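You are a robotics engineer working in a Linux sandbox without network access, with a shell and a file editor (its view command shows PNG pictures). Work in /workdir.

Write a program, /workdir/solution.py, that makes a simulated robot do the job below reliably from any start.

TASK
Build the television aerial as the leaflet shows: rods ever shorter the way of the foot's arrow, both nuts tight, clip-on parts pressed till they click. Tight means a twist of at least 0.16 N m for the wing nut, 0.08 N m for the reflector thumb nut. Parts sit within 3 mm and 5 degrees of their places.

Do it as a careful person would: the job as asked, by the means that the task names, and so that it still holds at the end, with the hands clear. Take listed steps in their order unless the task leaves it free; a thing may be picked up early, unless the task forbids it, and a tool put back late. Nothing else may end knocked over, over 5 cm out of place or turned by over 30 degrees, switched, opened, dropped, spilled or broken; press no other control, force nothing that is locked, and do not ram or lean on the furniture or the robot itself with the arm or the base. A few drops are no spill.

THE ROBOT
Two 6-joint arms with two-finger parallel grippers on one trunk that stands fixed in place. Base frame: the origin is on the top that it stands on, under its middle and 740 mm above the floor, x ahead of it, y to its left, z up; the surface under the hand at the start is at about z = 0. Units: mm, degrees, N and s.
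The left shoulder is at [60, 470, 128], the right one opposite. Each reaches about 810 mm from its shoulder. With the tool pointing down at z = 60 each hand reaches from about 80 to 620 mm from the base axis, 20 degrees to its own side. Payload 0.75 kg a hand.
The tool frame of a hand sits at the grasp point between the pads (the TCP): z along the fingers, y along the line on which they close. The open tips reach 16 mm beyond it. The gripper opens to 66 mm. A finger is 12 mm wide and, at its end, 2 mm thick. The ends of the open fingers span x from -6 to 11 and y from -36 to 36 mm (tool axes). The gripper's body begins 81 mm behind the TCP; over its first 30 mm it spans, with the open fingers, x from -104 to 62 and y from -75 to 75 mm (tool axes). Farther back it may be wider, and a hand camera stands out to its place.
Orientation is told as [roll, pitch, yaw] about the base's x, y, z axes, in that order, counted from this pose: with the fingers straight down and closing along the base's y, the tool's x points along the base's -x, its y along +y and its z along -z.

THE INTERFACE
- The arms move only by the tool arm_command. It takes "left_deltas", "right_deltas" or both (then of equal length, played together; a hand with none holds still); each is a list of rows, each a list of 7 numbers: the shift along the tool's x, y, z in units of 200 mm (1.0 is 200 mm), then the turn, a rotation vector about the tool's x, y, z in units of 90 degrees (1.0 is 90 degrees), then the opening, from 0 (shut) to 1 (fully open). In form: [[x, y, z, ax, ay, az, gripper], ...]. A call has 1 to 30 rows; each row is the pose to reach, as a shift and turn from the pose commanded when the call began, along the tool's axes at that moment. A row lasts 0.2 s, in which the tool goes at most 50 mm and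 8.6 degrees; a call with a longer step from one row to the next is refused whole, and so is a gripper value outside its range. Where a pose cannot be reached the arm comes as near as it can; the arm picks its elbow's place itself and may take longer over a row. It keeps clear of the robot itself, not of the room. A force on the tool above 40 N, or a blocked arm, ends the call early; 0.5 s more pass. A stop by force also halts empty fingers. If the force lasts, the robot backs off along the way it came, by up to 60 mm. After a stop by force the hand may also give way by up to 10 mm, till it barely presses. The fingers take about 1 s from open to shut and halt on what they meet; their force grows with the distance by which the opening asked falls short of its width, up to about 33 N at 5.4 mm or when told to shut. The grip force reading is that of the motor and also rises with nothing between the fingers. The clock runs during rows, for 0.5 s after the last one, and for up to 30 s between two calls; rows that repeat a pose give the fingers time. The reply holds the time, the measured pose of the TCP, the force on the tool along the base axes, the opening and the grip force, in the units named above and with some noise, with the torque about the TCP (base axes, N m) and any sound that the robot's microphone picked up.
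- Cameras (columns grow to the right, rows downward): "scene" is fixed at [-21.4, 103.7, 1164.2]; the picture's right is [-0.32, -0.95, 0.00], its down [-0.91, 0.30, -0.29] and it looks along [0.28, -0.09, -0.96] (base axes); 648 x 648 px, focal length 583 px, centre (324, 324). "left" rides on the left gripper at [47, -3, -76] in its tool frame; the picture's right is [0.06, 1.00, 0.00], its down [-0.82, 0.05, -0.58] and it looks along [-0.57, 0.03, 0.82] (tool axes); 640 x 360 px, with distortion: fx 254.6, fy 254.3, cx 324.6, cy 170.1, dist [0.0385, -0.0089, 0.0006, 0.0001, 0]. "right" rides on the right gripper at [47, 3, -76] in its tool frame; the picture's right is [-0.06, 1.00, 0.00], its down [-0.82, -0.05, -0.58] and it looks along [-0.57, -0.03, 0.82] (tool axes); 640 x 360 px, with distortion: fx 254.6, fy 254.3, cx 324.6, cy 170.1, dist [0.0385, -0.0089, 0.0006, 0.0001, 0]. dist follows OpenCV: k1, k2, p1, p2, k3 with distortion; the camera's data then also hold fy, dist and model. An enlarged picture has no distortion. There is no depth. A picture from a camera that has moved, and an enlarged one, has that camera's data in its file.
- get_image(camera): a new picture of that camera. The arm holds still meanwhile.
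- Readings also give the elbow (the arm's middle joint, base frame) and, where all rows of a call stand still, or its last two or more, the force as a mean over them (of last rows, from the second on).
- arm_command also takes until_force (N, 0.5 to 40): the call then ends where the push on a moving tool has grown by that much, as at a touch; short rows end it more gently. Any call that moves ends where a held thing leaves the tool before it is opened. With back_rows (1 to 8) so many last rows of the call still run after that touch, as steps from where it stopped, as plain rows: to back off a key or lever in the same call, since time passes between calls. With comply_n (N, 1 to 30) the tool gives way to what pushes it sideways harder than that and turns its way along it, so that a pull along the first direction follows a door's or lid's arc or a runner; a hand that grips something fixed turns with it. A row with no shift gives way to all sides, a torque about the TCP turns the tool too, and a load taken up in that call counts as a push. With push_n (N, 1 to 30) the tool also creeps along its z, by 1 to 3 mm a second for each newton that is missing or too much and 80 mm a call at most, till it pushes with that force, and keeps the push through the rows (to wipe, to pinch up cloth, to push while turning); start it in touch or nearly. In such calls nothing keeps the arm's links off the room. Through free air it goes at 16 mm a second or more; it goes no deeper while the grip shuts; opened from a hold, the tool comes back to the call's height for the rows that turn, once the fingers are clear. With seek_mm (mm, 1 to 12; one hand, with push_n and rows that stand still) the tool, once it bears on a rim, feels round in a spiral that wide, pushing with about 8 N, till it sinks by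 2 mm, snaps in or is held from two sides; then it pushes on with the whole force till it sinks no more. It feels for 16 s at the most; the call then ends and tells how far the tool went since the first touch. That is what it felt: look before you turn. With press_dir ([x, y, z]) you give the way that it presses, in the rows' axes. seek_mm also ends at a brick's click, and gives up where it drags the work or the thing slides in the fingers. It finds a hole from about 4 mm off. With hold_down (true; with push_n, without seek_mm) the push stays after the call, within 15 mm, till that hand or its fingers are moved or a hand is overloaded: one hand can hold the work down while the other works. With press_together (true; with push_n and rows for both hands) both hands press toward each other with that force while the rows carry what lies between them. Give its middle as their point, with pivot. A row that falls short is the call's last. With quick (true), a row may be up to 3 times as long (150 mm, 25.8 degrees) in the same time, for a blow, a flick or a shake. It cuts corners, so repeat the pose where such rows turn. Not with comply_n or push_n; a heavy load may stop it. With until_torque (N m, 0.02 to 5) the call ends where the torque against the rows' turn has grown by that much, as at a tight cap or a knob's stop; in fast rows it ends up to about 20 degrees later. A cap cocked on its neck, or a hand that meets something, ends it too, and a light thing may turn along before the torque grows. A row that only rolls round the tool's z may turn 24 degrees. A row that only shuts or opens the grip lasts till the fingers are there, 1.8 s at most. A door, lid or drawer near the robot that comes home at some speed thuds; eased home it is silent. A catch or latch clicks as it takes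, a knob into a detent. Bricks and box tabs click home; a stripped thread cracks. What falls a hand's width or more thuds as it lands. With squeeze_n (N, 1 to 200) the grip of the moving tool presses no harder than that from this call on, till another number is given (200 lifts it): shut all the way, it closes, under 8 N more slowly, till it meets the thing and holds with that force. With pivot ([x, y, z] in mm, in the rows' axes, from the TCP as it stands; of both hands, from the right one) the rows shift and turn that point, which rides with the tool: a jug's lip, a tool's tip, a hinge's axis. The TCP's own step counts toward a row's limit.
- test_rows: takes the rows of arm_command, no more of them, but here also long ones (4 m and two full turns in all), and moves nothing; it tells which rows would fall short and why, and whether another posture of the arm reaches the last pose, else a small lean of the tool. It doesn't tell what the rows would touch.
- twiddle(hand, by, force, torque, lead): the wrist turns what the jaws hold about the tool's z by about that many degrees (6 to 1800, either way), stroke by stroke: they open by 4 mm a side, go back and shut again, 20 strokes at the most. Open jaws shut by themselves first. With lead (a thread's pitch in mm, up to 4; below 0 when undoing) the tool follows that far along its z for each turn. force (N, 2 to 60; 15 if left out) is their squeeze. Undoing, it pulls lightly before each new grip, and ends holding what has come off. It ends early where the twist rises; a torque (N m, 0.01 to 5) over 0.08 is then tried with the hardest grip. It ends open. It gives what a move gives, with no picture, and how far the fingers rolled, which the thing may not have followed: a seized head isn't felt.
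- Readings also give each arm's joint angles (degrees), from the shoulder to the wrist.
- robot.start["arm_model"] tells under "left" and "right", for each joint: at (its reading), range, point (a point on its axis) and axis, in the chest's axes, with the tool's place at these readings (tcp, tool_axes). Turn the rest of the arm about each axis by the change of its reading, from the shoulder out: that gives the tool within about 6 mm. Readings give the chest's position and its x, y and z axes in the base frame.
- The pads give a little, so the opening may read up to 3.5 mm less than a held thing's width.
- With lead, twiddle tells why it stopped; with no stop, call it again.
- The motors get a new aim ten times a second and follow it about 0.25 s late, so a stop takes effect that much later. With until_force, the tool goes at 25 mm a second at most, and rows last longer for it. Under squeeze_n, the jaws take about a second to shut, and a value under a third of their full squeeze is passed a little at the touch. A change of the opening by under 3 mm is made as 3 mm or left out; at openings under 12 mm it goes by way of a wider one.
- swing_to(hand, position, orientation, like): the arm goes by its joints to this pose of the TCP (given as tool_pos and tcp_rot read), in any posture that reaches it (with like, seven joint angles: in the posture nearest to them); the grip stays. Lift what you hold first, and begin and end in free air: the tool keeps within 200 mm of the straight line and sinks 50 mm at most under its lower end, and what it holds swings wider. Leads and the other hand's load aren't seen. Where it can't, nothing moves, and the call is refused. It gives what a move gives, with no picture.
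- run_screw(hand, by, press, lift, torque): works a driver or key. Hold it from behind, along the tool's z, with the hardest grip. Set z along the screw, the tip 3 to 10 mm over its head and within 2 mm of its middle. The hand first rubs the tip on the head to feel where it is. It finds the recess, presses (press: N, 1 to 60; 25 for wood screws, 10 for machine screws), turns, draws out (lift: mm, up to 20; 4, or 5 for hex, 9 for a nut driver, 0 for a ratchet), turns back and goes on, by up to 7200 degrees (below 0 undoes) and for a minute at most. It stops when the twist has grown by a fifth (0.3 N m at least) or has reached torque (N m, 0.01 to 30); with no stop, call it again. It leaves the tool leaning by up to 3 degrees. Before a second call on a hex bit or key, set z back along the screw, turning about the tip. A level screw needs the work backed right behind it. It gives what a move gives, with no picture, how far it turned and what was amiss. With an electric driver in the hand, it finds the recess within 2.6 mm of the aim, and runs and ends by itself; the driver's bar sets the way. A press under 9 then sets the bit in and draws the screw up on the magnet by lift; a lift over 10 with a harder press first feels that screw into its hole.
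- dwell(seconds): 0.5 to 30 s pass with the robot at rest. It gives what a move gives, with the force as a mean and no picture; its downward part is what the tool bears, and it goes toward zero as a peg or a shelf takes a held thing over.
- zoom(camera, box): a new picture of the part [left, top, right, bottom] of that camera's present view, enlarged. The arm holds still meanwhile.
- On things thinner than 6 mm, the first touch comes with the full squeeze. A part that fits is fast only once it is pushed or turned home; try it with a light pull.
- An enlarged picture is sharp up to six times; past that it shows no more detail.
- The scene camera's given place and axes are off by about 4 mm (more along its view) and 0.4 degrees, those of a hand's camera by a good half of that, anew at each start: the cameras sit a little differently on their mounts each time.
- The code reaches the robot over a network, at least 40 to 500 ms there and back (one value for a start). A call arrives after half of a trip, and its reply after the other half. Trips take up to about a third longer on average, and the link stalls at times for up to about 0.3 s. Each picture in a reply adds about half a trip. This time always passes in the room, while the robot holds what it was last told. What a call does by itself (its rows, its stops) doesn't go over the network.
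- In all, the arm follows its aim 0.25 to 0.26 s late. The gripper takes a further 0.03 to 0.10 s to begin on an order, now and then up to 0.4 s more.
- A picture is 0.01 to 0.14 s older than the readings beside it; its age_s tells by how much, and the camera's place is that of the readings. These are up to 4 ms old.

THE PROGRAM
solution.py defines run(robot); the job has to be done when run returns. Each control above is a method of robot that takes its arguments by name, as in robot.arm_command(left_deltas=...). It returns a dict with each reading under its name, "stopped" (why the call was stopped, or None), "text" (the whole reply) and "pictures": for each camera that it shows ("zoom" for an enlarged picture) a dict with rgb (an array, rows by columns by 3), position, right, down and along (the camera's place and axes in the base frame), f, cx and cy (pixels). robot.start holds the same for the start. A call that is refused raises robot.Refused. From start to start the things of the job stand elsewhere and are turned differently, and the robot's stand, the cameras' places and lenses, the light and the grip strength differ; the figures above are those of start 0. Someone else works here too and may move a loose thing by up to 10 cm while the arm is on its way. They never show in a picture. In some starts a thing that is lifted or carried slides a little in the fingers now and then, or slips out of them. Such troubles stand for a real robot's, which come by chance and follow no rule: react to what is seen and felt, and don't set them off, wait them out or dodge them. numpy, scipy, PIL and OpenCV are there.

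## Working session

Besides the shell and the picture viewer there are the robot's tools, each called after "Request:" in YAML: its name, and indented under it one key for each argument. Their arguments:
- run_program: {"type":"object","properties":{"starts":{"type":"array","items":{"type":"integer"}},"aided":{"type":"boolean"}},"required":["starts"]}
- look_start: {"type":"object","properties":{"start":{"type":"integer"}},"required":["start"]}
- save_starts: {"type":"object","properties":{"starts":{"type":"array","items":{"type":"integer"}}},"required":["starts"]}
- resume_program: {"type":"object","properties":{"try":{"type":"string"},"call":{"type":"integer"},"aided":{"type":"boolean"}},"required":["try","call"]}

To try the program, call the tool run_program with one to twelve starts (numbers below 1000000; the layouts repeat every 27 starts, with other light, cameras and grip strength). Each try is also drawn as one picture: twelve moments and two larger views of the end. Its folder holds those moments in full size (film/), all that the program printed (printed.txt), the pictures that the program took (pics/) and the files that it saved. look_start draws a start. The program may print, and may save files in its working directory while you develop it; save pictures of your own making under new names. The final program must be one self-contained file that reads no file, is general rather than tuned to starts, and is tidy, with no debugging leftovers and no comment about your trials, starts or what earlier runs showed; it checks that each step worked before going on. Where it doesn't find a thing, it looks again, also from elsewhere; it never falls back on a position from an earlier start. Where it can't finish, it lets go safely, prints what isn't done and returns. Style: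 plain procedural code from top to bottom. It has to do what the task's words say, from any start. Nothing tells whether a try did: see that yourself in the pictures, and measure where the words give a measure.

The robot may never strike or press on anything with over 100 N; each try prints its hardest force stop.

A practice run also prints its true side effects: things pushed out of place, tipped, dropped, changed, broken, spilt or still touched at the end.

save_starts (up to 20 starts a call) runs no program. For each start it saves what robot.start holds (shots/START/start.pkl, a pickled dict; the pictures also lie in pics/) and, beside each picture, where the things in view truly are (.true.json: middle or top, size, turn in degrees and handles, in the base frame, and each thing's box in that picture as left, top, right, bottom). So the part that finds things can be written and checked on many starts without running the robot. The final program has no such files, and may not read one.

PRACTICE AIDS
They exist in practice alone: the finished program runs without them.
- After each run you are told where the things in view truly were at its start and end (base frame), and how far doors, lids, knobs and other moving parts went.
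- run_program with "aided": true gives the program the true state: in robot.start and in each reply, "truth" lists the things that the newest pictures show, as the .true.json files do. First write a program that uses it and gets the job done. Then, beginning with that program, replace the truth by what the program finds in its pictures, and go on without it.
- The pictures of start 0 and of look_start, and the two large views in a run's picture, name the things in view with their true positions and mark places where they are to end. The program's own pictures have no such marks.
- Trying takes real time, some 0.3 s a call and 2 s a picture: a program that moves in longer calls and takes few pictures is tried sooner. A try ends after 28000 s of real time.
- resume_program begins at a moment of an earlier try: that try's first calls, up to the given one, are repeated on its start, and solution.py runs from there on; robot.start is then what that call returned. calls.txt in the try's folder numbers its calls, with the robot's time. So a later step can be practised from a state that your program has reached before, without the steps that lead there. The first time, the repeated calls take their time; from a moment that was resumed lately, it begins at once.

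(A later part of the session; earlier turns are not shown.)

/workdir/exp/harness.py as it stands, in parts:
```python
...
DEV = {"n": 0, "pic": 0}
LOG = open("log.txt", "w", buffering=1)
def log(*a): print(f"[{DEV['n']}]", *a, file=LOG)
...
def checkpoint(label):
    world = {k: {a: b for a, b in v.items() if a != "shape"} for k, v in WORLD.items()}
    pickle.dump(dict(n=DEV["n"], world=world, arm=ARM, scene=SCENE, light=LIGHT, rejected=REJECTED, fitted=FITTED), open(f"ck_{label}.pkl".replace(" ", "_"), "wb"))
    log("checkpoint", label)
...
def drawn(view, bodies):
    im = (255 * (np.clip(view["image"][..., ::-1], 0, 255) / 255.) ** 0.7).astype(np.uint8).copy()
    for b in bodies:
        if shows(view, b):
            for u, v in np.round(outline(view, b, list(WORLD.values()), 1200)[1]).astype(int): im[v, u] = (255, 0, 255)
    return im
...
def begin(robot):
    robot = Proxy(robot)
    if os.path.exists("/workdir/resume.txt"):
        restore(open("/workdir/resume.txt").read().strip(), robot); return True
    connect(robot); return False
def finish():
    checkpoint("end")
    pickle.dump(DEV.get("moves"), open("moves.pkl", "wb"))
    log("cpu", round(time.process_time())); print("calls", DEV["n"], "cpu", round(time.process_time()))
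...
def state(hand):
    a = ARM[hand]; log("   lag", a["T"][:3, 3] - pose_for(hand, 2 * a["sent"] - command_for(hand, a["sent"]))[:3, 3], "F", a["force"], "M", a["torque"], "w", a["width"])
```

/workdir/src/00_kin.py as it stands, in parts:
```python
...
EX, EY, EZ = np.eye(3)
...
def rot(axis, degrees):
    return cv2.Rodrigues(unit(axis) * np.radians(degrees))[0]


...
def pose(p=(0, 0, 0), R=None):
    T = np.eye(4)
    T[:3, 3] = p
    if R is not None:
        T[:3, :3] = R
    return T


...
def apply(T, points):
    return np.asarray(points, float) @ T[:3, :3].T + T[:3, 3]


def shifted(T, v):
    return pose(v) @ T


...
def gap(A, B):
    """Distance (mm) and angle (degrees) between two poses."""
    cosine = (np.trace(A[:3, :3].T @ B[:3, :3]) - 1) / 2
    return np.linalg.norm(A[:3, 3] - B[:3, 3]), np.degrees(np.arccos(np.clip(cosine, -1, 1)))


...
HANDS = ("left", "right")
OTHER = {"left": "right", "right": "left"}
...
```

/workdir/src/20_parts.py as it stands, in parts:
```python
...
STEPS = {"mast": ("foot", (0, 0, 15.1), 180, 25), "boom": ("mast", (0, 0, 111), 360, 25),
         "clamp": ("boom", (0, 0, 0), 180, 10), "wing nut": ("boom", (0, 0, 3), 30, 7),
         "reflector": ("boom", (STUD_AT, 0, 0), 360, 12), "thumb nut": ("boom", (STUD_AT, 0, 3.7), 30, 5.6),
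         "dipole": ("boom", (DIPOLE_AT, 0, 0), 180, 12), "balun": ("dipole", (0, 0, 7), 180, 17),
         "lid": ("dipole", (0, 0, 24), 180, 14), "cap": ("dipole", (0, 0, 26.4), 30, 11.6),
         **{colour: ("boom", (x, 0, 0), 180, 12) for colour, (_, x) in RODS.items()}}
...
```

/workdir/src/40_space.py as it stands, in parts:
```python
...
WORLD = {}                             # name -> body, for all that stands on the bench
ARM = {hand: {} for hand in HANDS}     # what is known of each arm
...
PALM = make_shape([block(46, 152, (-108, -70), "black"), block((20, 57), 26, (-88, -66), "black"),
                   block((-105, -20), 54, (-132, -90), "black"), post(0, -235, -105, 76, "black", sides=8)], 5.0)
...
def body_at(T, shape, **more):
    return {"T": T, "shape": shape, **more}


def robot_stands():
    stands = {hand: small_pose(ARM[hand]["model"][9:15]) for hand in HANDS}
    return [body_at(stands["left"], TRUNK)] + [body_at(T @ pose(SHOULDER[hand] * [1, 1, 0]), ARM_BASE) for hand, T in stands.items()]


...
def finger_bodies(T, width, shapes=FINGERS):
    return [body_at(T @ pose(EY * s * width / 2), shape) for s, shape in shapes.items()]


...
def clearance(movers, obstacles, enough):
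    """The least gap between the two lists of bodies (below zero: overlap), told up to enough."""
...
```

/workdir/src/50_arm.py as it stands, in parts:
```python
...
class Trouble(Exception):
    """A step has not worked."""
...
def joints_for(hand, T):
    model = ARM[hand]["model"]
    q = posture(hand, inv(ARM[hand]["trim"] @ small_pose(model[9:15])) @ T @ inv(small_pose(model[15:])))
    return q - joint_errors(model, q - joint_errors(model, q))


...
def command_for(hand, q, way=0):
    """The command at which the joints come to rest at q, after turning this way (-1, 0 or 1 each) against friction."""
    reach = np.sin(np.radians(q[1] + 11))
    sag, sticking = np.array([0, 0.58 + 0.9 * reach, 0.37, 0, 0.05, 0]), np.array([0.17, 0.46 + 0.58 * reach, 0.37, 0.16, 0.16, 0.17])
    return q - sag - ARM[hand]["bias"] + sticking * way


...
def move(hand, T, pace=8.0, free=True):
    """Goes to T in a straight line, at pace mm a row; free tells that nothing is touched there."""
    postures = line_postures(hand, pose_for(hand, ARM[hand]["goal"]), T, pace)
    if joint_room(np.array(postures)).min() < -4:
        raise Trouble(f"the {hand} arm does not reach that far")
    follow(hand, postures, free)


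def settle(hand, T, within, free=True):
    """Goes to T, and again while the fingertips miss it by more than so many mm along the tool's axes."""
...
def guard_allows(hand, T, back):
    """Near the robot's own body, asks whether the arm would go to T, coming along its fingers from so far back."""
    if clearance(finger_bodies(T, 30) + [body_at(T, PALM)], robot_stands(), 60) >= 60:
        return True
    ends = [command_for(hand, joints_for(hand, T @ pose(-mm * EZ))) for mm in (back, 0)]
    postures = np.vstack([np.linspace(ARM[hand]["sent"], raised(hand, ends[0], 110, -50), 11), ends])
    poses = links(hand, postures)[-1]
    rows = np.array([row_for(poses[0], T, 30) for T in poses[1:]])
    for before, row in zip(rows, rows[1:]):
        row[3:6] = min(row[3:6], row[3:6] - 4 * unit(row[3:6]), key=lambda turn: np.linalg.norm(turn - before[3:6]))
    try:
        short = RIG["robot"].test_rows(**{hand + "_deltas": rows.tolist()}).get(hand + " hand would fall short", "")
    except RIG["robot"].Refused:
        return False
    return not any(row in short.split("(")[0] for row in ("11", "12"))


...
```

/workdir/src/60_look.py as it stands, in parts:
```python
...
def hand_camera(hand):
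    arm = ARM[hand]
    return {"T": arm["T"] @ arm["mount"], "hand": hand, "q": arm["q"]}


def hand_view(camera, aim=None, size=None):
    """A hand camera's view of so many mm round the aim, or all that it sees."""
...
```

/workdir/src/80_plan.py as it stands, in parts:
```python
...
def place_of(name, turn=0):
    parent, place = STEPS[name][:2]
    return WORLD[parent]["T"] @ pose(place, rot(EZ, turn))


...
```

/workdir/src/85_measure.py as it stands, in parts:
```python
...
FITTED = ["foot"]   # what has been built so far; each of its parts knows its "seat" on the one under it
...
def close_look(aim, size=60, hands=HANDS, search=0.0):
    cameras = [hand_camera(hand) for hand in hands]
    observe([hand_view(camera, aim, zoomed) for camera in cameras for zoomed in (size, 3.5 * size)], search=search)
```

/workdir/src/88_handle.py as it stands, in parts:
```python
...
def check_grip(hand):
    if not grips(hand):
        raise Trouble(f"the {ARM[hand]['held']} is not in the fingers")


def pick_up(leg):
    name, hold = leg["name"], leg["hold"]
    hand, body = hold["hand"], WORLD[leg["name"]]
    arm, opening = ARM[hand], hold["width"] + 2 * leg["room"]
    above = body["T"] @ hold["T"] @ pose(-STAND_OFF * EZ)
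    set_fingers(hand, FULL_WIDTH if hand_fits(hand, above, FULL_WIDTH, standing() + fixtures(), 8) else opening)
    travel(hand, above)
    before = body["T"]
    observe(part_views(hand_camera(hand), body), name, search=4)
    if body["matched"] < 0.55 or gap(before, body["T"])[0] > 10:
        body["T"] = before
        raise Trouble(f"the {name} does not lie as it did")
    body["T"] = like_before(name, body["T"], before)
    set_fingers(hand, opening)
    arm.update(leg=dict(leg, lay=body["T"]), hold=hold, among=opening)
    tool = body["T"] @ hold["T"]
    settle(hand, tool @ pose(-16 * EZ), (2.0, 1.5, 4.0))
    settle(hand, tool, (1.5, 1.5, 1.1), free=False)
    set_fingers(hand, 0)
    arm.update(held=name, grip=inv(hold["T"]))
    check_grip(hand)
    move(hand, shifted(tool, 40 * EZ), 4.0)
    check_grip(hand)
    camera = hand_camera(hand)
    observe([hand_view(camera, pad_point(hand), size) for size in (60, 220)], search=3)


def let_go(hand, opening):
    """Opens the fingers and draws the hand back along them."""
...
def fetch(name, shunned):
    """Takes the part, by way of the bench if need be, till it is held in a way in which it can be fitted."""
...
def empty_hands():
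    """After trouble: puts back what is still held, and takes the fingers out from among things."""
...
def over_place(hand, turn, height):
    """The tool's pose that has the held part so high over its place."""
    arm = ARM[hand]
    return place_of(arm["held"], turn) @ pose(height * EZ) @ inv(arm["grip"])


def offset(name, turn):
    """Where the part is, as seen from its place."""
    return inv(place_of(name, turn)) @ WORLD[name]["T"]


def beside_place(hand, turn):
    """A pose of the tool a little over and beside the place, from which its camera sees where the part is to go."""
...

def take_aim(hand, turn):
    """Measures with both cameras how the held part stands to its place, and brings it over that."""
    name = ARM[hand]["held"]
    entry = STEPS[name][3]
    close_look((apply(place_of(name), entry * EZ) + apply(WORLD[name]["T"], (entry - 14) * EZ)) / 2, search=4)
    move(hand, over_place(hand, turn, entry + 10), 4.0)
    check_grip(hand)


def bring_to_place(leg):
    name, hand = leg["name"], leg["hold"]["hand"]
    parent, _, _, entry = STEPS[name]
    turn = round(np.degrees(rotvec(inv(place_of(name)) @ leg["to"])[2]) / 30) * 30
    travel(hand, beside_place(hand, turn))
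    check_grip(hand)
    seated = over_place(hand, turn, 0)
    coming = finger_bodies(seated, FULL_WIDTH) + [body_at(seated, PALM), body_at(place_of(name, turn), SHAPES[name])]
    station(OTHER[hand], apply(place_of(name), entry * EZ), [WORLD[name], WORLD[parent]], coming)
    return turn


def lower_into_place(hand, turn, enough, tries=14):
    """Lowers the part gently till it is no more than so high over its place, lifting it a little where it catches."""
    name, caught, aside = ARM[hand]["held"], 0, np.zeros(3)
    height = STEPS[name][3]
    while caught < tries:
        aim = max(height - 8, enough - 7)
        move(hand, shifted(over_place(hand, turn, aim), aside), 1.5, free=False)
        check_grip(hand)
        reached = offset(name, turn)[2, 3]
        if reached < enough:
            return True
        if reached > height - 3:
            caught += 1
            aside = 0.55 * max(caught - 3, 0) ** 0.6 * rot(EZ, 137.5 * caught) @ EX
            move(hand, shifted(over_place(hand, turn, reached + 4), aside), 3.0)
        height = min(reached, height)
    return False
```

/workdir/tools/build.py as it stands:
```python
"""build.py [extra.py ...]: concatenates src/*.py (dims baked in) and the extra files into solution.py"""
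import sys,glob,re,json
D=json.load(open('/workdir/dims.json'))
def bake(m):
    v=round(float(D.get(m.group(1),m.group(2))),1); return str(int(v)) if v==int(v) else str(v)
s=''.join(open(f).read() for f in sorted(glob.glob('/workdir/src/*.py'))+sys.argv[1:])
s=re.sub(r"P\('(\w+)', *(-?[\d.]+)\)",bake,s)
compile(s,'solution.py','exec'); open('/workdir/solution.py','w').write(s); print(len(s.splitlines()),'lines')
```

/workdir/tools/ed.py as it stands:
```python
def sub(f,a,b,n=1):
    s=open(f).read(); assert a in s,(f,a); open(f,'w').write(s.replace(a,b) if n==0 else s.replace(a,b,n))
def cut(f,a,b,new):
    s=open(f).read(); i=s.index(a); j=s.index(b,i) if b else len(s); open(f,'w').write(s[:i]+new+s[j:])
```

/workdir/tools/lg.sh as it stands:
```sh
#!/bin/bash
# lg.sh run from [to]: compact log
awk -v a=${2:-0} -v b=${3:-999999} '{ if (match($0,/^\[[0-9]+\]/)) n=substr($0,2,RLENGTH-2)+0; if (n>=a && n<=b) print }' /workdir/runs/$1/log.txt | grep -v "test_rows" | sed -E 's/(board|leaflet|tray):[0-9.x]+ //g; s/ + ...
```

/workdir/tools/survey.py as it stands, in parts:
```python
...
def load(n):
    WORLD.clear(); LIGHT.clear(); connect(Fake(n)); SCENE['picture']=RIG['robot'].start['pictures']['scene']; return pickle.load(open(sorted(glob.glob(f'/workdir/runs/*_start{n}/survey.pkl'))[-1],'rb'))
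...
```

```bash
cd /workdir; W=230 tools/lg.sh 023_start1 50 74 | grep -v "^ \|Traceback" | head -40; cat /tmp/p.py; python -c "
import json; d=json.load(open('shots/5/pics/000_scene.true.json')); print(d['things'][1], d['things'][7]); print([k for k in d])"
```

```text
[54] observe left d[1.64 2.63 2.48]/1.4 foot:0.95x637 lid:0.96x23 boom:1.00x72 mast:0.82x1378 moved [0.44 2.71 2.62]/1.6
[56] settle 1 calls, miss [ 0.13 -0.37 0.13] 0.3 bias [ 0.07 0.01 0.07 -0.09 -0.12 0.04] F [-0.2 0.5 -1.3]
[57] ! arm_command {'left hand out of reach, approached as far as the arm can': "row 5 (row 5: the arm would meet the robot's body; short by 5.0 mm and 0.0 degrees)"}
[58] ! arm_command {'left hand out of reach, approached as far as the arm can': "row 1 (row 1: the arm would meet the robot's body; short by 3.0 mm and 1.0 degrees)"}
[59] ! arm_command {'left hand out of reach, approached as far as the arm can': "row 1 (row 1: the arm would meet the robot's body; short by 4.0 mm and 1.0 degrees)"}
[60] ! arm_command {'left hand out of reach, approached as far as the arm can': "row 1 (row 1: the arm would meet the robot's body; short by 4.0 mm and 1.0 degrees)"}
[61] ! arm_command {'left hand out of reach, approached as far as the arm can': "row 1 (row 1: the arm would meet the robot's body; short by 4.0 mm and 1.0 degrees)"}
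[61] settle 5 calls, miss [-0.02 -0.65 -6.92] 0.2 bias [ 0.07 0.01 0.07 -0.09 -0.12 0.04] F [0.1 0.7 1.6]
[65] observe left d[-0.36 -0.51 0.67]/0.8 foot:1.00x386 boom:0.89x306 mast:0.83x856 
[65] grip [0.37 0.14 6.42] [ 0.28 -0.26 -0.02] width 19.0
[67] > station right [374. 34.49 48.1 ] [2] [4]
[73] observe left d[-0.7 -1.17 -0.2 ]/0.5 right d[ 0.36 -0.45 0.37]/0.0 foot:0.81x1608 dipole:0.78x886 reflector:0.80x985 lid:0.98x317 boom:0.93x478 orange:0.92x119 balun:0.82x1038 cap:0.87x542 mast:0.84x999 
[73] grip [0.72 0.04 5.41] [ 0.26 -0.12 0.09] width 19.0
[74] offset mast [-2.98 -2.96 32.29] [-0.85 0.18 0.04]
[74] checkpoint over_mast
[74] > lower_into_place left 0 1.2
import sys; sys.path.insert(0,'/workdir/tools')
from survey import *
for n in map(int,sys.argv[1:]):
    WORLD.clear(); connect(Fake(n)); W,A,S,_=pickle.load(open(f'/tmp/world{n}.pkl','rb'))
    for k,T in W.items(): WORLD[k]=body_at(T,SHAPES[k])
    for h in HANDS: ARM[h].update(A[h])
    print('---',n)
    for name in STEPS:
        if name not in WORLD: WORLD[name]=body_at(place_of(name),SHAPES[name]); continue
        t=time.time(); out=[]
        for i in range(4):
            obs=standing(name)+fixtures()
            leg=plan(name,places_of(name),True,obs)
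            if leg is None: out.append('NONE'); break
            h=leg['hold']; T0=WORLD[name]['T']@h['T']; T1=leg['to']@leg['stands']['T']
            tl=lambda T:np.degrees(np.arccos(-T[2,2]))
            out.append(f"{h['hand']} w{h['width']} lift{lifts_free(name,WORLD[name]['T'],obs)} tilt {tl(T0):.0f}->{tl(T1):.0f} room {leg['room']},{leg['room there']} q {joint_room(joints_for(h['hand'],T0)):.0f},{joint_room(joints_for(h['hand'],T1)):.0f} to {leg['to'][:3,3].round()}")
            WORLD[name]['T']=leg['to']
            if leg['last']: break
        print(f'{name:10s} {time.time()-t:.1f}s',' | '.join(out)); WORLD[name]['T']=place_of(name)
{'name': 'boom clamp', 'centre': [81.0, -340.0, 6.0], 'size': [30.0, 22.0, 11.0], 'yaw': 118.0, 'tilt': 0, 'foot_top_z': [0.0, 11.0], 'box': [470, 383, 490, 405]} {'name': 'orange aerial rod', 'centre': [424.0, -325.0, 15.0], 'size': [14.0, 188.0, 25.0], 'yaw': -6.0, 'tilt': 90, 'foot_top_z': [8.0, 22.0], 'box': [349, 217, 441, 249]}
['time_s', 'things']
```

View /workdir/runs/023_start1/o0073.jpg

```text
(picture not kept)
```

```bash
cd /workdir; grep -n "test_rows" runs/023_start1/log.txt | head -5; cat > /tmp/e.py <<'EOF'
import sys, json; sys.path.insert(0,'tools')
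from ed import *
sub('src/50_arm.py','''    if clearance(finger_bodies(T, 30) + [body_at(T, PALM)], robot_stands(), 60) >= 60:
        return True
    ends = [command_for(hand, joints_for(hand, T @ pose(-mm * EZ))) for mm in (back, 0)]''',
'''    if clearance(finger_bodies(T, 30) + [body_at(T, PALM)], robot_stands(), 90) >= 90:
        return True
    ends = [command_for(hand, joints_for(hand, T @ pose(-mm * EZ))) for mm in (back, -8)]''')
sub('src/88_handle.py','''    settle(hand, tool, (1.5, 1.5, 1.1), free=False)
''','''    if np.abs(settle(hand, tool, (1.5, 1.5, 1.1), free=False)).max() > 2.8:
        raise Trouble(f"the fingers do not get to the {name}")
''')
cut('src/88_handle.py','def take_aim(','def bring_to_place','''def take_aim(hand, turn):
    """Measures with both cameras how the held part stands to its place, and brings it over that."""
    name = ARM[hand]["held"]
    entry = STEPS[name][3]
    for _ in range(3):
        before = ARM[hand]["grip"]
        close_look((apply(place_of(name), entry * EZ) + apply(WORLD[name]["T"], (entry - 14) * EZ)) / 2, search=5)
        if WORLD[name]["matched"] > 0.6 and max(gap(before, ARM[hand]["grip"])) < 2.5:
            break
    else:
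        raise Trouble(f"the {name} is not to be made out in the fingers")
    settle(hand, over_place(hand, turn, entry + 9), (1.5, 1.5, 4))
    check_grip(hand)


''')
cut('src/88_handle.py','def lower_into_place(',None,'''def lower_into_place(hand, turn, enough):
    """Lowers the part gently till it is no more than so high over its place, lifting it a little where it catches."""
    name, caught, aside = ARM[hand]["held"], 0, np.zeros(3)
    height = entry = STEPS[name][3]
    take_aim(hand, turn)
    while caught < 16:
        move(hand, shifted(over_place(hand, turn, max(height - 7, enough - 6)), aside), 1.5, free=False)
        check_grip(hand)
        reached = offset(name, turn)[2, 3]
        if reached < enough:
            return
        if reached > height - 2.5:
            caught += 1
            aside = 0.1 * caught * rot(EZ, 137.5 * caught) @ EX
            if caught % 3 == 0 and reached > entry - 4:
                move(hand, over_place(hand, turn, entry + 14), 4.0)
                move(hand, beside_place(hand, turn), 4.0)
                take_aim(hand, turn)
            else:
                move(hand, shifted(over_place(hand, turn, reached + 4), aside), 3.0)
                if caught % 3 == 0:
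                    close_look(apply(place_of(name), entry * EZ), search=3)
        height = min(reached, height)
    raise Trouble(f"the {name} does not go into its place")
''')
EOF
python /tmp/e.py; cat > exp/common.py <<'EOF'
def hover(name):
    shunned = []
    for i in range(4):
        try:
            leg = fetch(name, shunned)
            turn = bring_to_place(leg); hand = leg["hold"]["hand"]; ARM[hand]["turn"] = turn
            checkpoint("over_" + name)
            return hand, turn
        except Trouble as e:
            log("TROUBLE", e)
            if "no way to" in str(e) or "no camera" in str(e) or i == 3: raise
            empty_hands()
def held():
    hand = [h for h in HANDS if ARM[h]["held"]][0]; return hand, ARM[hand]["turn"]
def release(hand, name, turn):
    let_go(hand, ARM[hand]["hold"]["width"] + 10)
    WORLD[name].update(seat=pose(STEPS[name][1], rot(EZ, turn)), group="aerial"); FITTED.append(name)
    close_look(apply(place_of(name), STEPS[name][3] * EZ)); offset(name, turn)
    WORLD[name]["T"] = WORLD[name]["T"] @ pose(R=rot(EZ, -turn)); WORLD[name]["seat"] = pose(STEPS[name][1])
    checkpoint(name)
def snap(hand, aim, size=50, tag=""):
    v = hand_view(hand_camera(hand), aim, size); cv2.imwrite(f"s{DEV['n']:04d}{tag}.jpg", drawn(v, []))
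def guarded(f):
    def run(robot):
        try: f(robot)
        except Exception: traceback.print_exc(limit=-2); traceback.print_exc(file=LOG)
        finish()
    return run
EOF
cat > exp/t9.py <<'EOF'
@guarded
def run(robot):
    begin(robot)
    hand, turn = hover("wing nut")
    take_aim(hand, turn); offset("wing nut", turn); checkpoint("aimed")
    for i in range(3):
        move(hand, over_place(hand, turn, 1), 1.5, False); offset("wing nut", turn); state(hand)
        snap(OTHER[hand], apply(place_of("wing nut"), 7 * EZ))
        move(hand, over_place(hand, turn, 12), 3)
    log(ARM[hand]["q"])
EOF
echo /workdir/runs/022_start1/ck_clamp.pkl > resume.txt; python tools/build.py exp/harness.py exp/common.py exp/t9.py
```

```text
2212 lines
```

```bash
cd /workdir && ls && cat resume.txt && wc -l src/*.py exp/*.py && cat exp/t9.py exp/common.py
```

```text
cal005.pkl
dims.json
exp
pics
resume.txt
runs
shots
solution.py
src
start0
tools
/workdir/runs/022_start1/ck_clamp.pkl
   125 src/00_kin.py
    98 src/10_solids.py
   158 src/20_parts.py
   223 src/30_vision.py
    92 src/40_space.py
   298 src/50_arm.py
   105 src/60_look.py
   312 src/70_find.py
   149 src/75_survey.py
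   180 src/80_plan.py
   166 src/85_measure.py
   173 src/88_handle.py
    16 exp/collect.py
    28 exp/common.py
    95 exp/harness.py
    46 exp/settle.py
    28 exp/t1.py
    23 exp/t2.py
    21 exp/t3.py
    21 exp/t4.py
    21 exp/t5.py
    39 exp/t6.py
    14 exp/t7.py
    29 exp/t8.py
    10 exp/t9.py
  2470 total
@guarded
def run(robot):
    begin(robot)
    hand, turn = hover("wing nut")
    take_aim(hand, turn); offset("wing nut", turn); checkpoint("aimed")
    for i in range(3):
        move(hand, over_place(hand, turn, 1), 1.5, False); offset("wing nut", turn); state(hand)
        snap(OTHER[hand], apply(place_of("wing nut"), 7 * EZ))
        move(hand, over_place(hand, turn, 12), 3)
    log(ARM[hand]["q"])
def hover(name):
    shunned = []
    for i in range(4):
        try:
            leg = fetch(name, shunned)
            turn = bring_to_place(leg); hand = leg["hold"]["hand"]; ARM[hand]["turn"] = turn
            checkpoint("over_" + name)
            return hand, turn
        except Trouble as e:
            log("TROUBLE", e)
            if "no way to" in str(e) or "no camera" in str(e) or i == 3: raise
            empty_hands()
def held():
    hand = [h for h in HANDS if ARM[h]["held"]][0]; return hand, ARM[hand]["turn"]
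def release(hand, name, turn):
    let_go(hand, ARM[hand]["hold"]["width"] + 10)
    WORLD[name].update(seat=pose(STEPS[name][1], rot(EZ, turn)), group="aerial"); FITTED.append(name)
    close_look(apply(place_of(name), STEPS[name][3] * EZ)); offset(name, turn)
    WORLD[name]["T"] = WORLD[name]["T"] @ pose(R=rot(EZ, -turn)); WORLD[name]["seat"] = pose(STEPS[name][1])
    checkpoint(name)
def snap(hand, aim, size=50, tag=""):
    v = hand_view(hand_camera(hand), aim, size); cv2.imwrite(f"s{DEV['n']:04d}{tag}.jpg", drawn(v, []))
def guarded(f):
    def run(robot):
        try: f(robot)
        except Exception: traceback.print_exc(limit=-2); traceback.print_exc(file=LOG)
        finish()
    return run
```

```bash
cd /workdir && cat src/00_kin.py src/20_parts.py && cat dims.json
```

```text
import itertools
import cv2
import numpy as np
from scipy.optimize import least_squares
from scipy.spatial import cKDTree
from scipy.spatial.transform import Rotation

# ---------------------------------------------------------------- poses (4 x 4, mm)

EX, EY, EZ = np.eye(3)


def unit(v):
    v = np.asarray(v, float)
    return v / max(np.linalg.norm(v), 1e-12)


def rot(axis, degrees):
    return cv2.Rodrigues(unit(axis) * np.radians(degrees))[0]


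def rotvec(R):
    return Rotation.from_matrix(R[:3, :3]).as_rotvec()


def pose(p=(0, 0, 0), R=None):
    T = np.eye(4)
    T[:3, 3] = p
    if R is not None:
        T[:3, :3] = R
    return T


def inv(T):
    return pose(-T[:3, :3].T @ T[:3, 3], T[:3, :3].T)


def apply(T, points):
    return np.asarray(points, float) @ T[:3, :3].T + T[:3, 3]


def shifted(T, v):
    return pose(v) @ T


def frame(p, y, z):
    """The pose at p with this z axis and a y axis as near to y as can be."""
    z = unit(z)
    x = unit(np.cross(y, z))
    return pose(p, np.column_stack([x, np.cross(z, x), z]))


def gap(A, B):
    """Distance (mm) and angle (degrees) between two poses."""
    cosine = (np.trace(A[:3, :3].T @ B[:3, :3]) - 1) / 2
    return np.linalg.norm(A[:3, 3] - B[:3, 3]), np.degrees(np.arccos(np.clip(cosine, -1, 1)))


def between(A, B, t):
    turn = cv2.Rodrigues(t * rotvec(A[:3, :3].T @ B[:3, :3]))[0]
    return pose(A[:3, 3] + t * (B[:3, 3] - A[:3, 3]), A[:3, :3] @ turn)


# ---------------------------------------------------------------- arm kinematics

HANDS = ("left", "right")
OTHER = {"left": "right", "right": "left"}
SIDE = {"left": -1, "right": 1}
SHOULDER = {"left": np.array([60.0, 470.0, 127.8]), "right": np.array([60.0, -470.0, 127.8])}
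UPPER_ARM, FOREARM, WRIST_TO_TCP = np.array([60.0, 0.0, 300.0]), 300.0, 199.8
JOINT_RANGE = np.array([[-120, 130], [-70, 68], [22, 165], [-110, 110], [8, 123], [-171, 171]], float)
FINGERS_DOWN = np.diag([-1.0, 1.0, -1.0])


def joint_turn(axis, degrees):
    """Turns about the y (1) or z (2) axis, for any array of angles."""
    i, j = (axis + 1) % 3, (axis + 2) % 3
    T = np.zeros(np.shape(degrees) + (4, 4))
    T[..., 3, 3] = T[..., axis, axis] = 1
    T[..., i, i] = T[..., j, j] = np.cos(np.radians(degrees))
    T[..., j, i] = np.sin(np.radians(degrees))
    T[..., i, j] = -T[..., j, i]
    return T


def links(hand, q):
    """The frames after each of the six joints, and last the tool's (q may hold many postures)."""
    s, q = SIDE[hand], np.asarray(q, float)
    steps = ((SHOULDER[hand], 2, s), (0, 1, 1), (UPPER_ARM, 1, 1), (EZ * FOREARM, 2, s), (0, 1, 1), (0, 2, s))
    T, out = np.eye(4), []
    for joint, (offset, axis, sign) in enumerate(steps):
        T = T @ pose(offset) @ joint_turn(axis, sign * q[..., joint])
        out.append(T)
    return out + [T @ pose(EZ * WRIST_TO_TCP)]


def posture(hand, T):
    """The elbow-up joint angles that put the tool at T (one pose or many)."""
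    w = T[..., :3, 3] - WRIST_TO_TCP * T[..., :3, 2] - SHOULDER[hand]
    upper, reach = np.linalg.norm(UPPER_ARM), np.linalg.norm(w, axis=-1)
    crank = np.degrees(np.arctan2(UPPER_ARM[0], UPPER_ARM[2]))
    bend = np.degrees(np.arccos(np.clip((reach ** 2 - upper ** 2 - FOREARM ** 2) / (2 * upper * FOREARM), -1, 1)))
    rise = np.degrees(np.arccos(np.clip((reach ** 2 + upper ** 2 - FOREARM ** 2) / (2 * upper * reach), -1, 1)))
    q1 = np.degrees(np.arctan2(w[..., 1], w[..., 0]))
    q2 = np.degrees(np.arctan2(np.hypot(w[..., 0], w[..., 1]), w[..., 2])) - rise - crank
    q3 = bend + crank
    W = joint_turn(1, -q2 - q3) @ joint_turn(2, -q1) @ T
    q4 = np.degrees(np.arctan2(W[..., 1, 2], W[..., 0, 2]))
    q5 = np.degrees(np.arccos(np.clip(W[..., 2, 2], -1, 1)))
    q6 = np.degrees(np.arctan2(W[..., 2, 1], -W[..., 2, 0]))
    return np.stack([SIDE[hand] * q1, q2, q3, SIDE[hand] * q4, q5, SIDE[hand] * q6], -1)


def joint_room(q):
    """How many degrees the posture keeps from the ends of the working range."""
    return np.minimum(q - JOINT_RANGE[:, 0], JOINT_RANGE[:, 1] - q).min(-1)


def tool_pose(position, angles):
    return pose(position, Rotation.from_euler("xyz", angles, degrees=True).as_matrix() @ FINGERS_DOWN)


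def tool_angles(T):
    return Rotation.from_matrix(T[:3, :3] @ FINGERS_DOWN).as_euler("xyz", degrees=True)


# ---------------------------------------------------------------- the kit (x: the way of the arrow, z: up)

RODS = {"red": (200, -55), "orange": (188, 44), "yellow": (176, 84),
        "green": (164, 124), "blue": (152, 164), "white": (140, 202)}  # length, place on the boom
STUD_AT, DIPOLE_AT = -170, -120


def channel(x, width, leg, web, colour, gap=None):
    """An upturned U that straddles the boom; z = 0 is where it lies on the boom."""
    inner, outer = (gap or P('ch_in', 15.6)) / 2, width / 2
    return [block(x, width, (0, web), colour)] + mirrored(lambda s: [prism(
        [(s * inner, 0), (s * outer, 0), (s * outer, -leg), (s * (inner + P('ch_cw', 1.5)), -leg),
         (s * inner, P('ch_ch', 1.5) - leg)], 0, *span(x), colour)])


def walls(x, y, wall, z, colour):
    return mirrored(lambda s: [block(sorted((s * x / 2, s * (x / 2 - wall))), y, z, colour),
                               block(x - 2 * wall, sorted((s * y / 2, s * (y / 2 - wall))), z, colour)])


def rod_pieces(colour):
    half, height = RODS[colour][0] / 2, P('rod_z', 7.5)
    return channel(14, P('rod_w', 21.6), P('rod_leg', 12.0), P('rod_top', 13.0), colour) + [
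        tube((0, -half, height), (0, half, height), P('rod_d', 5.0), "metal", sides=12)]


def foot_pieces():
    top, outer, inner = P('foot_t', 10.0), P('sock_o', 30.6), P('sock_i', 22.6)
    arrow = [(P('ar0', 50.0), -4), (P('ar1', 80.0), -4), (P('ar1', 80.0), -P('ar2', 11.0)), (P('ar3', 100.0), 0),
             (P('ar1', 80.0), P('ar2', 11.0)), (P('ar1', 80.0), 4), (P('ar0', 50.0), 4)]
    across = P('sock_c', 26.6)
    return [block(240, 110, (0, top), "dark"), mark([(x, y, top) for x, y in arrow], EZ)] + mirrored(
        lambda s: [block(sorted((s * inner / 2, s * outer / 2)), across, (top, 40), "black"),
                   block(across, sorted((s * inner / 2, s * outer / 2)), (top, 40), "black")])


def mast_pieces():
    low, seat, rim = P('mast_low', 92.0), P('mast_seat', 96.0), P('mast_rim', 102.0)
    width, inner = P('mast_w', 21.6), P('mast_in', 15.6)
    return [block(20, 20, (0, low), "metal"), block(64, width, (low, seat), "black"),
            post(0, seat, 119, P('bolt_d', 4.6), "metal", sides=12), post(0, 119, 121, 4, "metal", sides=12)] + mirrored(
        lambda s: [block(64, sorted((s * inner / 2, s * width / 2)), (seat, rim), "black")])


def boom_pieces():
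    pegs = [P('p0', -120.0), P('p1', -55.0), P('p2', 44.0), P('p3', 84.0), P('p4', 124.0), P('p5', 164.0), P('p6', 202.0)]
    return [block(420, 15, (-15, 0), "metal"), hole(0, 0, P('boom_hole', 6.0)), hole(0, -15, P('boom_hole', 6.0), -1),
            post(P('stud', -170.0), 0, P('stud_h', 9.5), P('stud_d', 3.6), "metal", sides=10)] + [
        post(x, 0, P('peg_h', 2.2), P('peg_d', 3.6), "metal", sides=10) for x in pegs]


def clamp_pieces():
    web = P('cl_web', 3.0)
    return channel(30, P('cl_w', 21.6), P('cl_leg', 8.0), web, "metal") + [
        hole(0, web, P('cl_hole', 6.0)), hole(0, 0, P('cl_hole', 6.0), -1)]


def wing_nut_pieces():
    wing = [(P('w0x', 6.0), P('w0z', 2.0)), (P('w1x', 17.0), P('w1z', 9.0)), (P('w2x', 18.0), P('w2z', 17.0)),
            (P('w3x', 11.0), P('w3z', 17.0)), (P('w4x', 5.0), P('w4z', 9.0))]
    hub = P('hub_h', 9.0)
    return [post(0, 0, hub, P('hub_d', 13.6), "metal"), hole(0, hub, P('w_hole', 5.4)), hole(0, 0, P('w_hole', 5.4), -1)] + mirrored(
        lambda s: [prism([(s * x, z) for x, z in wing], 1, *span(P('wing_t', 3.0)), "metal")])


def reflector_pieces():
    back, web, width = P('rf_back', -40.0), P('rf_web', 3.0), P('rf_w', 21.6)
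    bars = (P('rf_z0', 15.0), P('rf_z1', 48.0), P('rf_z2', 80.0))
    x = P('rf_x', -34.0)
    return channel((back, P('rf_front', 10.0)), width, P('rf_leg', 11.0), web, "black") + [
        block((P('rf_p0', -40.0), P('rf_p1', -28.0)), P('rf_pw', 14.0), (web, P('rf_top', 89.0)), "black"),
        hole(0, web, P('rf_hole', 4.8))] + [
        tube((x, -125, z), (x, 125, z), P('rf_d', 6.0), "metal", sides=12) for z in bars]


def thumb_nut_pieces():
    collar = P('th_c', 4.0)
    return [post(0, 0, collar, P('th_cd', 11.0), "brass"), post(0, collar, P('th_h', 14.0), P('th_d', 15.7), "brass"),
            hole(0, P('th_h', 14.0), P('th_hole', 4.4)), hole(0, 0, P('th_hole', 4.4), -1)]


def dipole_pieces():
    floor, rim, z, x, reach = P('dp_floor', 6.0), P('dp_rim', 24.0), P('dp_z', 11.0), P('dp_x', 11.0), P('dp_r', 102.0)
    bend = [(x * np.cos(a), reach + x * np.sin(a), z) for a in np.radians([0, 45, 90, 135, 180])]
    path = [(x, 22, z)] + bend + [(-x, 22, z)]
    loop = mirrored(lambda s: [tube(np.multiply(p, (1, s, 1)), np.multiply(q, (1, s, 1)), P('dp_d', 6.0), "metal", sides=10,
                                    caps=False) for p, q in zip(path, path[1:])])
    return (channel(P('dp_l', 30.0), P('dp_w', 21.6), P('dp_leg', 12.0), P('dp_web', 3.0), "black")
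            + [block(38, 44, (P('dp_web', 3.0), floor), "black")] + walls(38, 44, P('dp_wall', 3.0), (floor, rim), "black") + loop)


def balun_pieces():
    board, nut, neck = P('bl_t', 1.6), P('bl_hex', 12.0), P('bl_neck', 27.0)
    hexagon = [(P('bl_hd', 6.4) * np.cos(a), P('bl_hd', 6.4) * np.sin(a)) for a in np.radians(np.arange(6) * 60)]
    return [block(P('bl_x', 31.0), P('bl_y', 37.0), (0, board), "board"), prism(hexagon, 2, board, nut, "mixed"),
            post(0, nut, neck, P('bl_d', 9.4), "brass"), post(0, neck, P('bl_top', 31.0), P('bl_d', 9.4), "brass", end=P('bl_e', 4.0))] + mirrored(
        lambda s: [block(P('bl_cx', 12.0), sorted((s * P('bl_c0', 9.5), s * P('bl_c1', 15.0))), (board, P('bl_cz', 5.6)), "mixed")])


def lid_pieces():
    top, skirt = P('ld_top', 3.0), P('ld_skirt', 7.0)
    x, y = P('ld_x', 43.0), P('ld_y', 49.0)
    return [block(x, y, (0, top), "grey"), hole(0, top, P('ld_hole', 10.4)), hole(0, 0, P('ld_hole', 10.4), -1)] + walls(
        x, y, 2, (-skirt, 0), "grey")


def cap_pieces():
    d, h = P('cap_d', 16.0), P('cap_h', 15.0)
    return [post(0, 0, h, d, "red"), post(0, h, P('cap_top', 17.0), d, "red", end=P('cap_e', 12.0)), hole(0, 0, P('cap_hole', 10.0), -1)]


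def finger_pieces(s, sections):
    """One finger, with y = 0 at its pad, from its cross-sections (z, x from, x to, y from, y to)."""
    rings = [[(x0, s * y0, z), (x1, s * y0, z), (x1, s * y1, z), (x0, s * y1, z)] for z, x0, x1, y0, y1 in sections]
    return [loft(a, b, "black") for a, b in zip(rings, rings[1:])]


FINGER_AS_SEEN = [(16, -1.4, 8.7, -0.4, 0.2), (-30, -14.9, 18.2, 2.7, 19.7), (-50, -29, 30, 5.5, 26), (-81, -25, 25, 7, 27)]
FINGER_HULL = [(16.3, -2, 9.3, -0.2, 1.2), (-50, -29.5, 30.5, 3, 27), (-81, -27, 27, 4, 28)]


def board_pieces():
    top, w = P('rest_top', 20.0), P('rest_w', 14.0)
    rests = [((P('rk0', 240.0), P('rk1', 445.0)), P('rky', 45.0)), ((P('dr0', -338.0), P('dr1', -302.0)), P('dry', 20.0)),
             ((P('rr0', -423.0), P('rr1', -367.0)), P('dry', 20.0))]
    x, y, a, b, c, h = P('mh_x', -255.0), P('mh_y', -112.0), P('mh_a', 11.0), P('mh_b', 17.0), P('mh_c', 9.0), P('mh_h', 18.0)
    holder = mirrored(lambda s: [block(sorted((x + s * a, x + s * b)), (y - c, y + c), (8, h), "wood"),
                                 block((x - c, x + c), sorted((y + s * a, y + s * b)), (8, h), "wood")])
    return [block(P('bd_x', 900.0), P('bd_y', 340.0), (0, 8), "mat")] + holder + [
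        block(along, (at - w / 2, at + w / 2), (8, top), "wood") for along, at in rests]


def leaflet_pieces():
    """The card on its stand; it faces -y."""
    return [prism([(0, 6), (153, 260), (153, 0), (0, 0)], 0, -210, 210, "white")]


def tray_pieces():
    return [block(P('tr_x', 170.0), P('tr_y', 340.0), (0, 8), "mat")]


PIECES = {"board": board_pieces, "tray": tray_pieces, "leaflet": leaflet_pieces, "foot": foot_pieces, "mast": mast_pieces,
          "boom": boom_pieces, "clamp": clamp_pieces,
          "wing nut": wing_nut_pieces, "reflector": reflector_pieces, "thumb nut": thumb_nut_pieces,
          "dipole": dipole_pieces, "balun": balun_pieces, "lid": lid_pieces, "cap": cap_pieces}
SHAPES = {name: make_shape(pieces(), 2.0 if name in ("board", "tray", "leaflet") else 0.7) for name, pieces in PIECES.items()}
SHAPES.update({colour: make_shape(rod_pieces(colour)) for colour in RODS})

# The leaflet's steps in order. For each part: what it goes on, its place there, the turn after which it fits again,
# and how far over its place it first meets what it goes on.
STEPS = {"mast": ("foot", (0, 0, 15.1), 180, 25), "boom": ("mast", (0, 0, 111), 360, 25),
         "clamp": ("boom", (0, 0, 0), 180, 10), "wing nut": ("boom", (0, 0, 3), 30, 7),
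         "reflector": ("boom", (STUD_AT, 0, 0), 360, 12), "thumb nut": ("boom", (STUD_AT, 0, 3.7), 30, 5.6),
         "dipole": ("boom", (DIPOLE_AT, 0, 0), 180, 12), "balun": ("dipole", (0, 0, 7), 180, 17),
         "lid": ("dipole", (0, 0, 24), 180, 14), "cap": ("dipole", (0, 0, 26.4), 30, 11.6),
         **{colour: ("boom", (x, 0, 0), 180, 12) for colour, (_, x) in RODS.items()}}
ROUND = ("thumb nut", "cap")
{"g_x1": 18.23317968282601, "g_y0": 2.654287531438574, "f_x0": -1.3878453772433534, "f_x1": 8.73691577519864, "f_y0": -0.36997141009986945, "f_y1": 0.23832275173887774, "g_x0": -14.903472344666934, "g_y1": 19.674459952760696, "rest_top": 20, "rest_w": 14, "rk0": 240, "rk1": 445, "rky": 45, "dr0": -338, "dr1": -302, "dry": 20, "rr0": -423, "rr1": -367, "mh_x": -255, "mh_y": -111.5, "mh_a": 11, "mh_b": 16.6, "mh_c": 9, "mh_h": 18, "bd_x": 899.4, "bd_y": 339.4, "foot_t": 11.7, "sock_o": 30.6, "sock_i": 22.9, "ar0": 50, "ar1": 80, "ar2": 11, "ar3": 100, "sock_c": 26.2, "p0": -120, "p1": -55, "p2": 44, "p3": 84, "p4": 124, "p5": 164, "p6": 202, "boom_hole": 5.5, "stud": -170, "stud_h": 9.3, "stud_d": 4.0, "peg_h": 2, "peg_d": 3.6, "cl_web": 3, "cl_w": 22, "cl_leg": 8, "ch_in": 15.5, "ch_cw": 1.7, "ch_ch": 1.7, "cl_hole": 5.5, "rf_back": -40, "rf_web": 3.7, "rf_w": 22, "rf_z0": 14, "rf_z1": 47, "rf_z2": 80, "rf_x": -34, "rf_front": 10, "rf_leg": 12, "rf_p0": -40, "rf_p1": -28, "rf_pw": 14.6, "rf_top": 88.5, "rf_hole": 4.4, "rf_d": 5.9, "bl_t": 1.8, "bl_hex": 11.5, "bl_neck": 26.6, "bl_hd": 6.5, "bl_x": 31.2, "bl_y": 37.1, "bl_d": 9.4, "bl_top": 31, "bl_e": 4.2, "bl_cx": 11.7, "bl_c0": 10, "bl_c1": 15.8, "bl_cz": 5.5, "mast_low": 92, "mast_seat": 96, "mast_rim": 102, "mast_w": 22, "mast_in": 15.5, "mast_top": 121, "bolt_d": 5.0, "w0x": 6, "w0z": 1.5, "w1x": 17, "w1z": 8.3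, "w2x": 18, "w2z": 16, "w3x": 11, "w3z": 17, "w4x": 5, "w4z": 9, "hub_h": 9, "hub_d": 13.8, "w_hole": 5.6, "wing_t": 3, "rod_z": 8.7, "rod_w": 21.9, "rod_leg": 12, "rod_top": 12.8, "rod_d": 5.7, "th_c": 4, "th_cd": 11, "th_h": 14, "th_d": 16.1, "th_hole": 4.5, "dp_floor": 7, "dp_rim": 24, "dp_z": 11.5, "dp_x": 11, "dp_r": 102, "dp_d": 5.8, "dp_l": 30, "dp_w": 22, "dp_leg": 12, "dp_web": 3.5, "dp_wall": 3, "ld_top": 2.4, "ld_skirt": 7.4, "ld_x": 43.1, "ld_y": 49.1, "ld_hole": 10.3, "cap_d": 16, "cap_h": 14.9, "cap_top": 17, "cap_e": 11.6, "cap_hole": 10.0}
```

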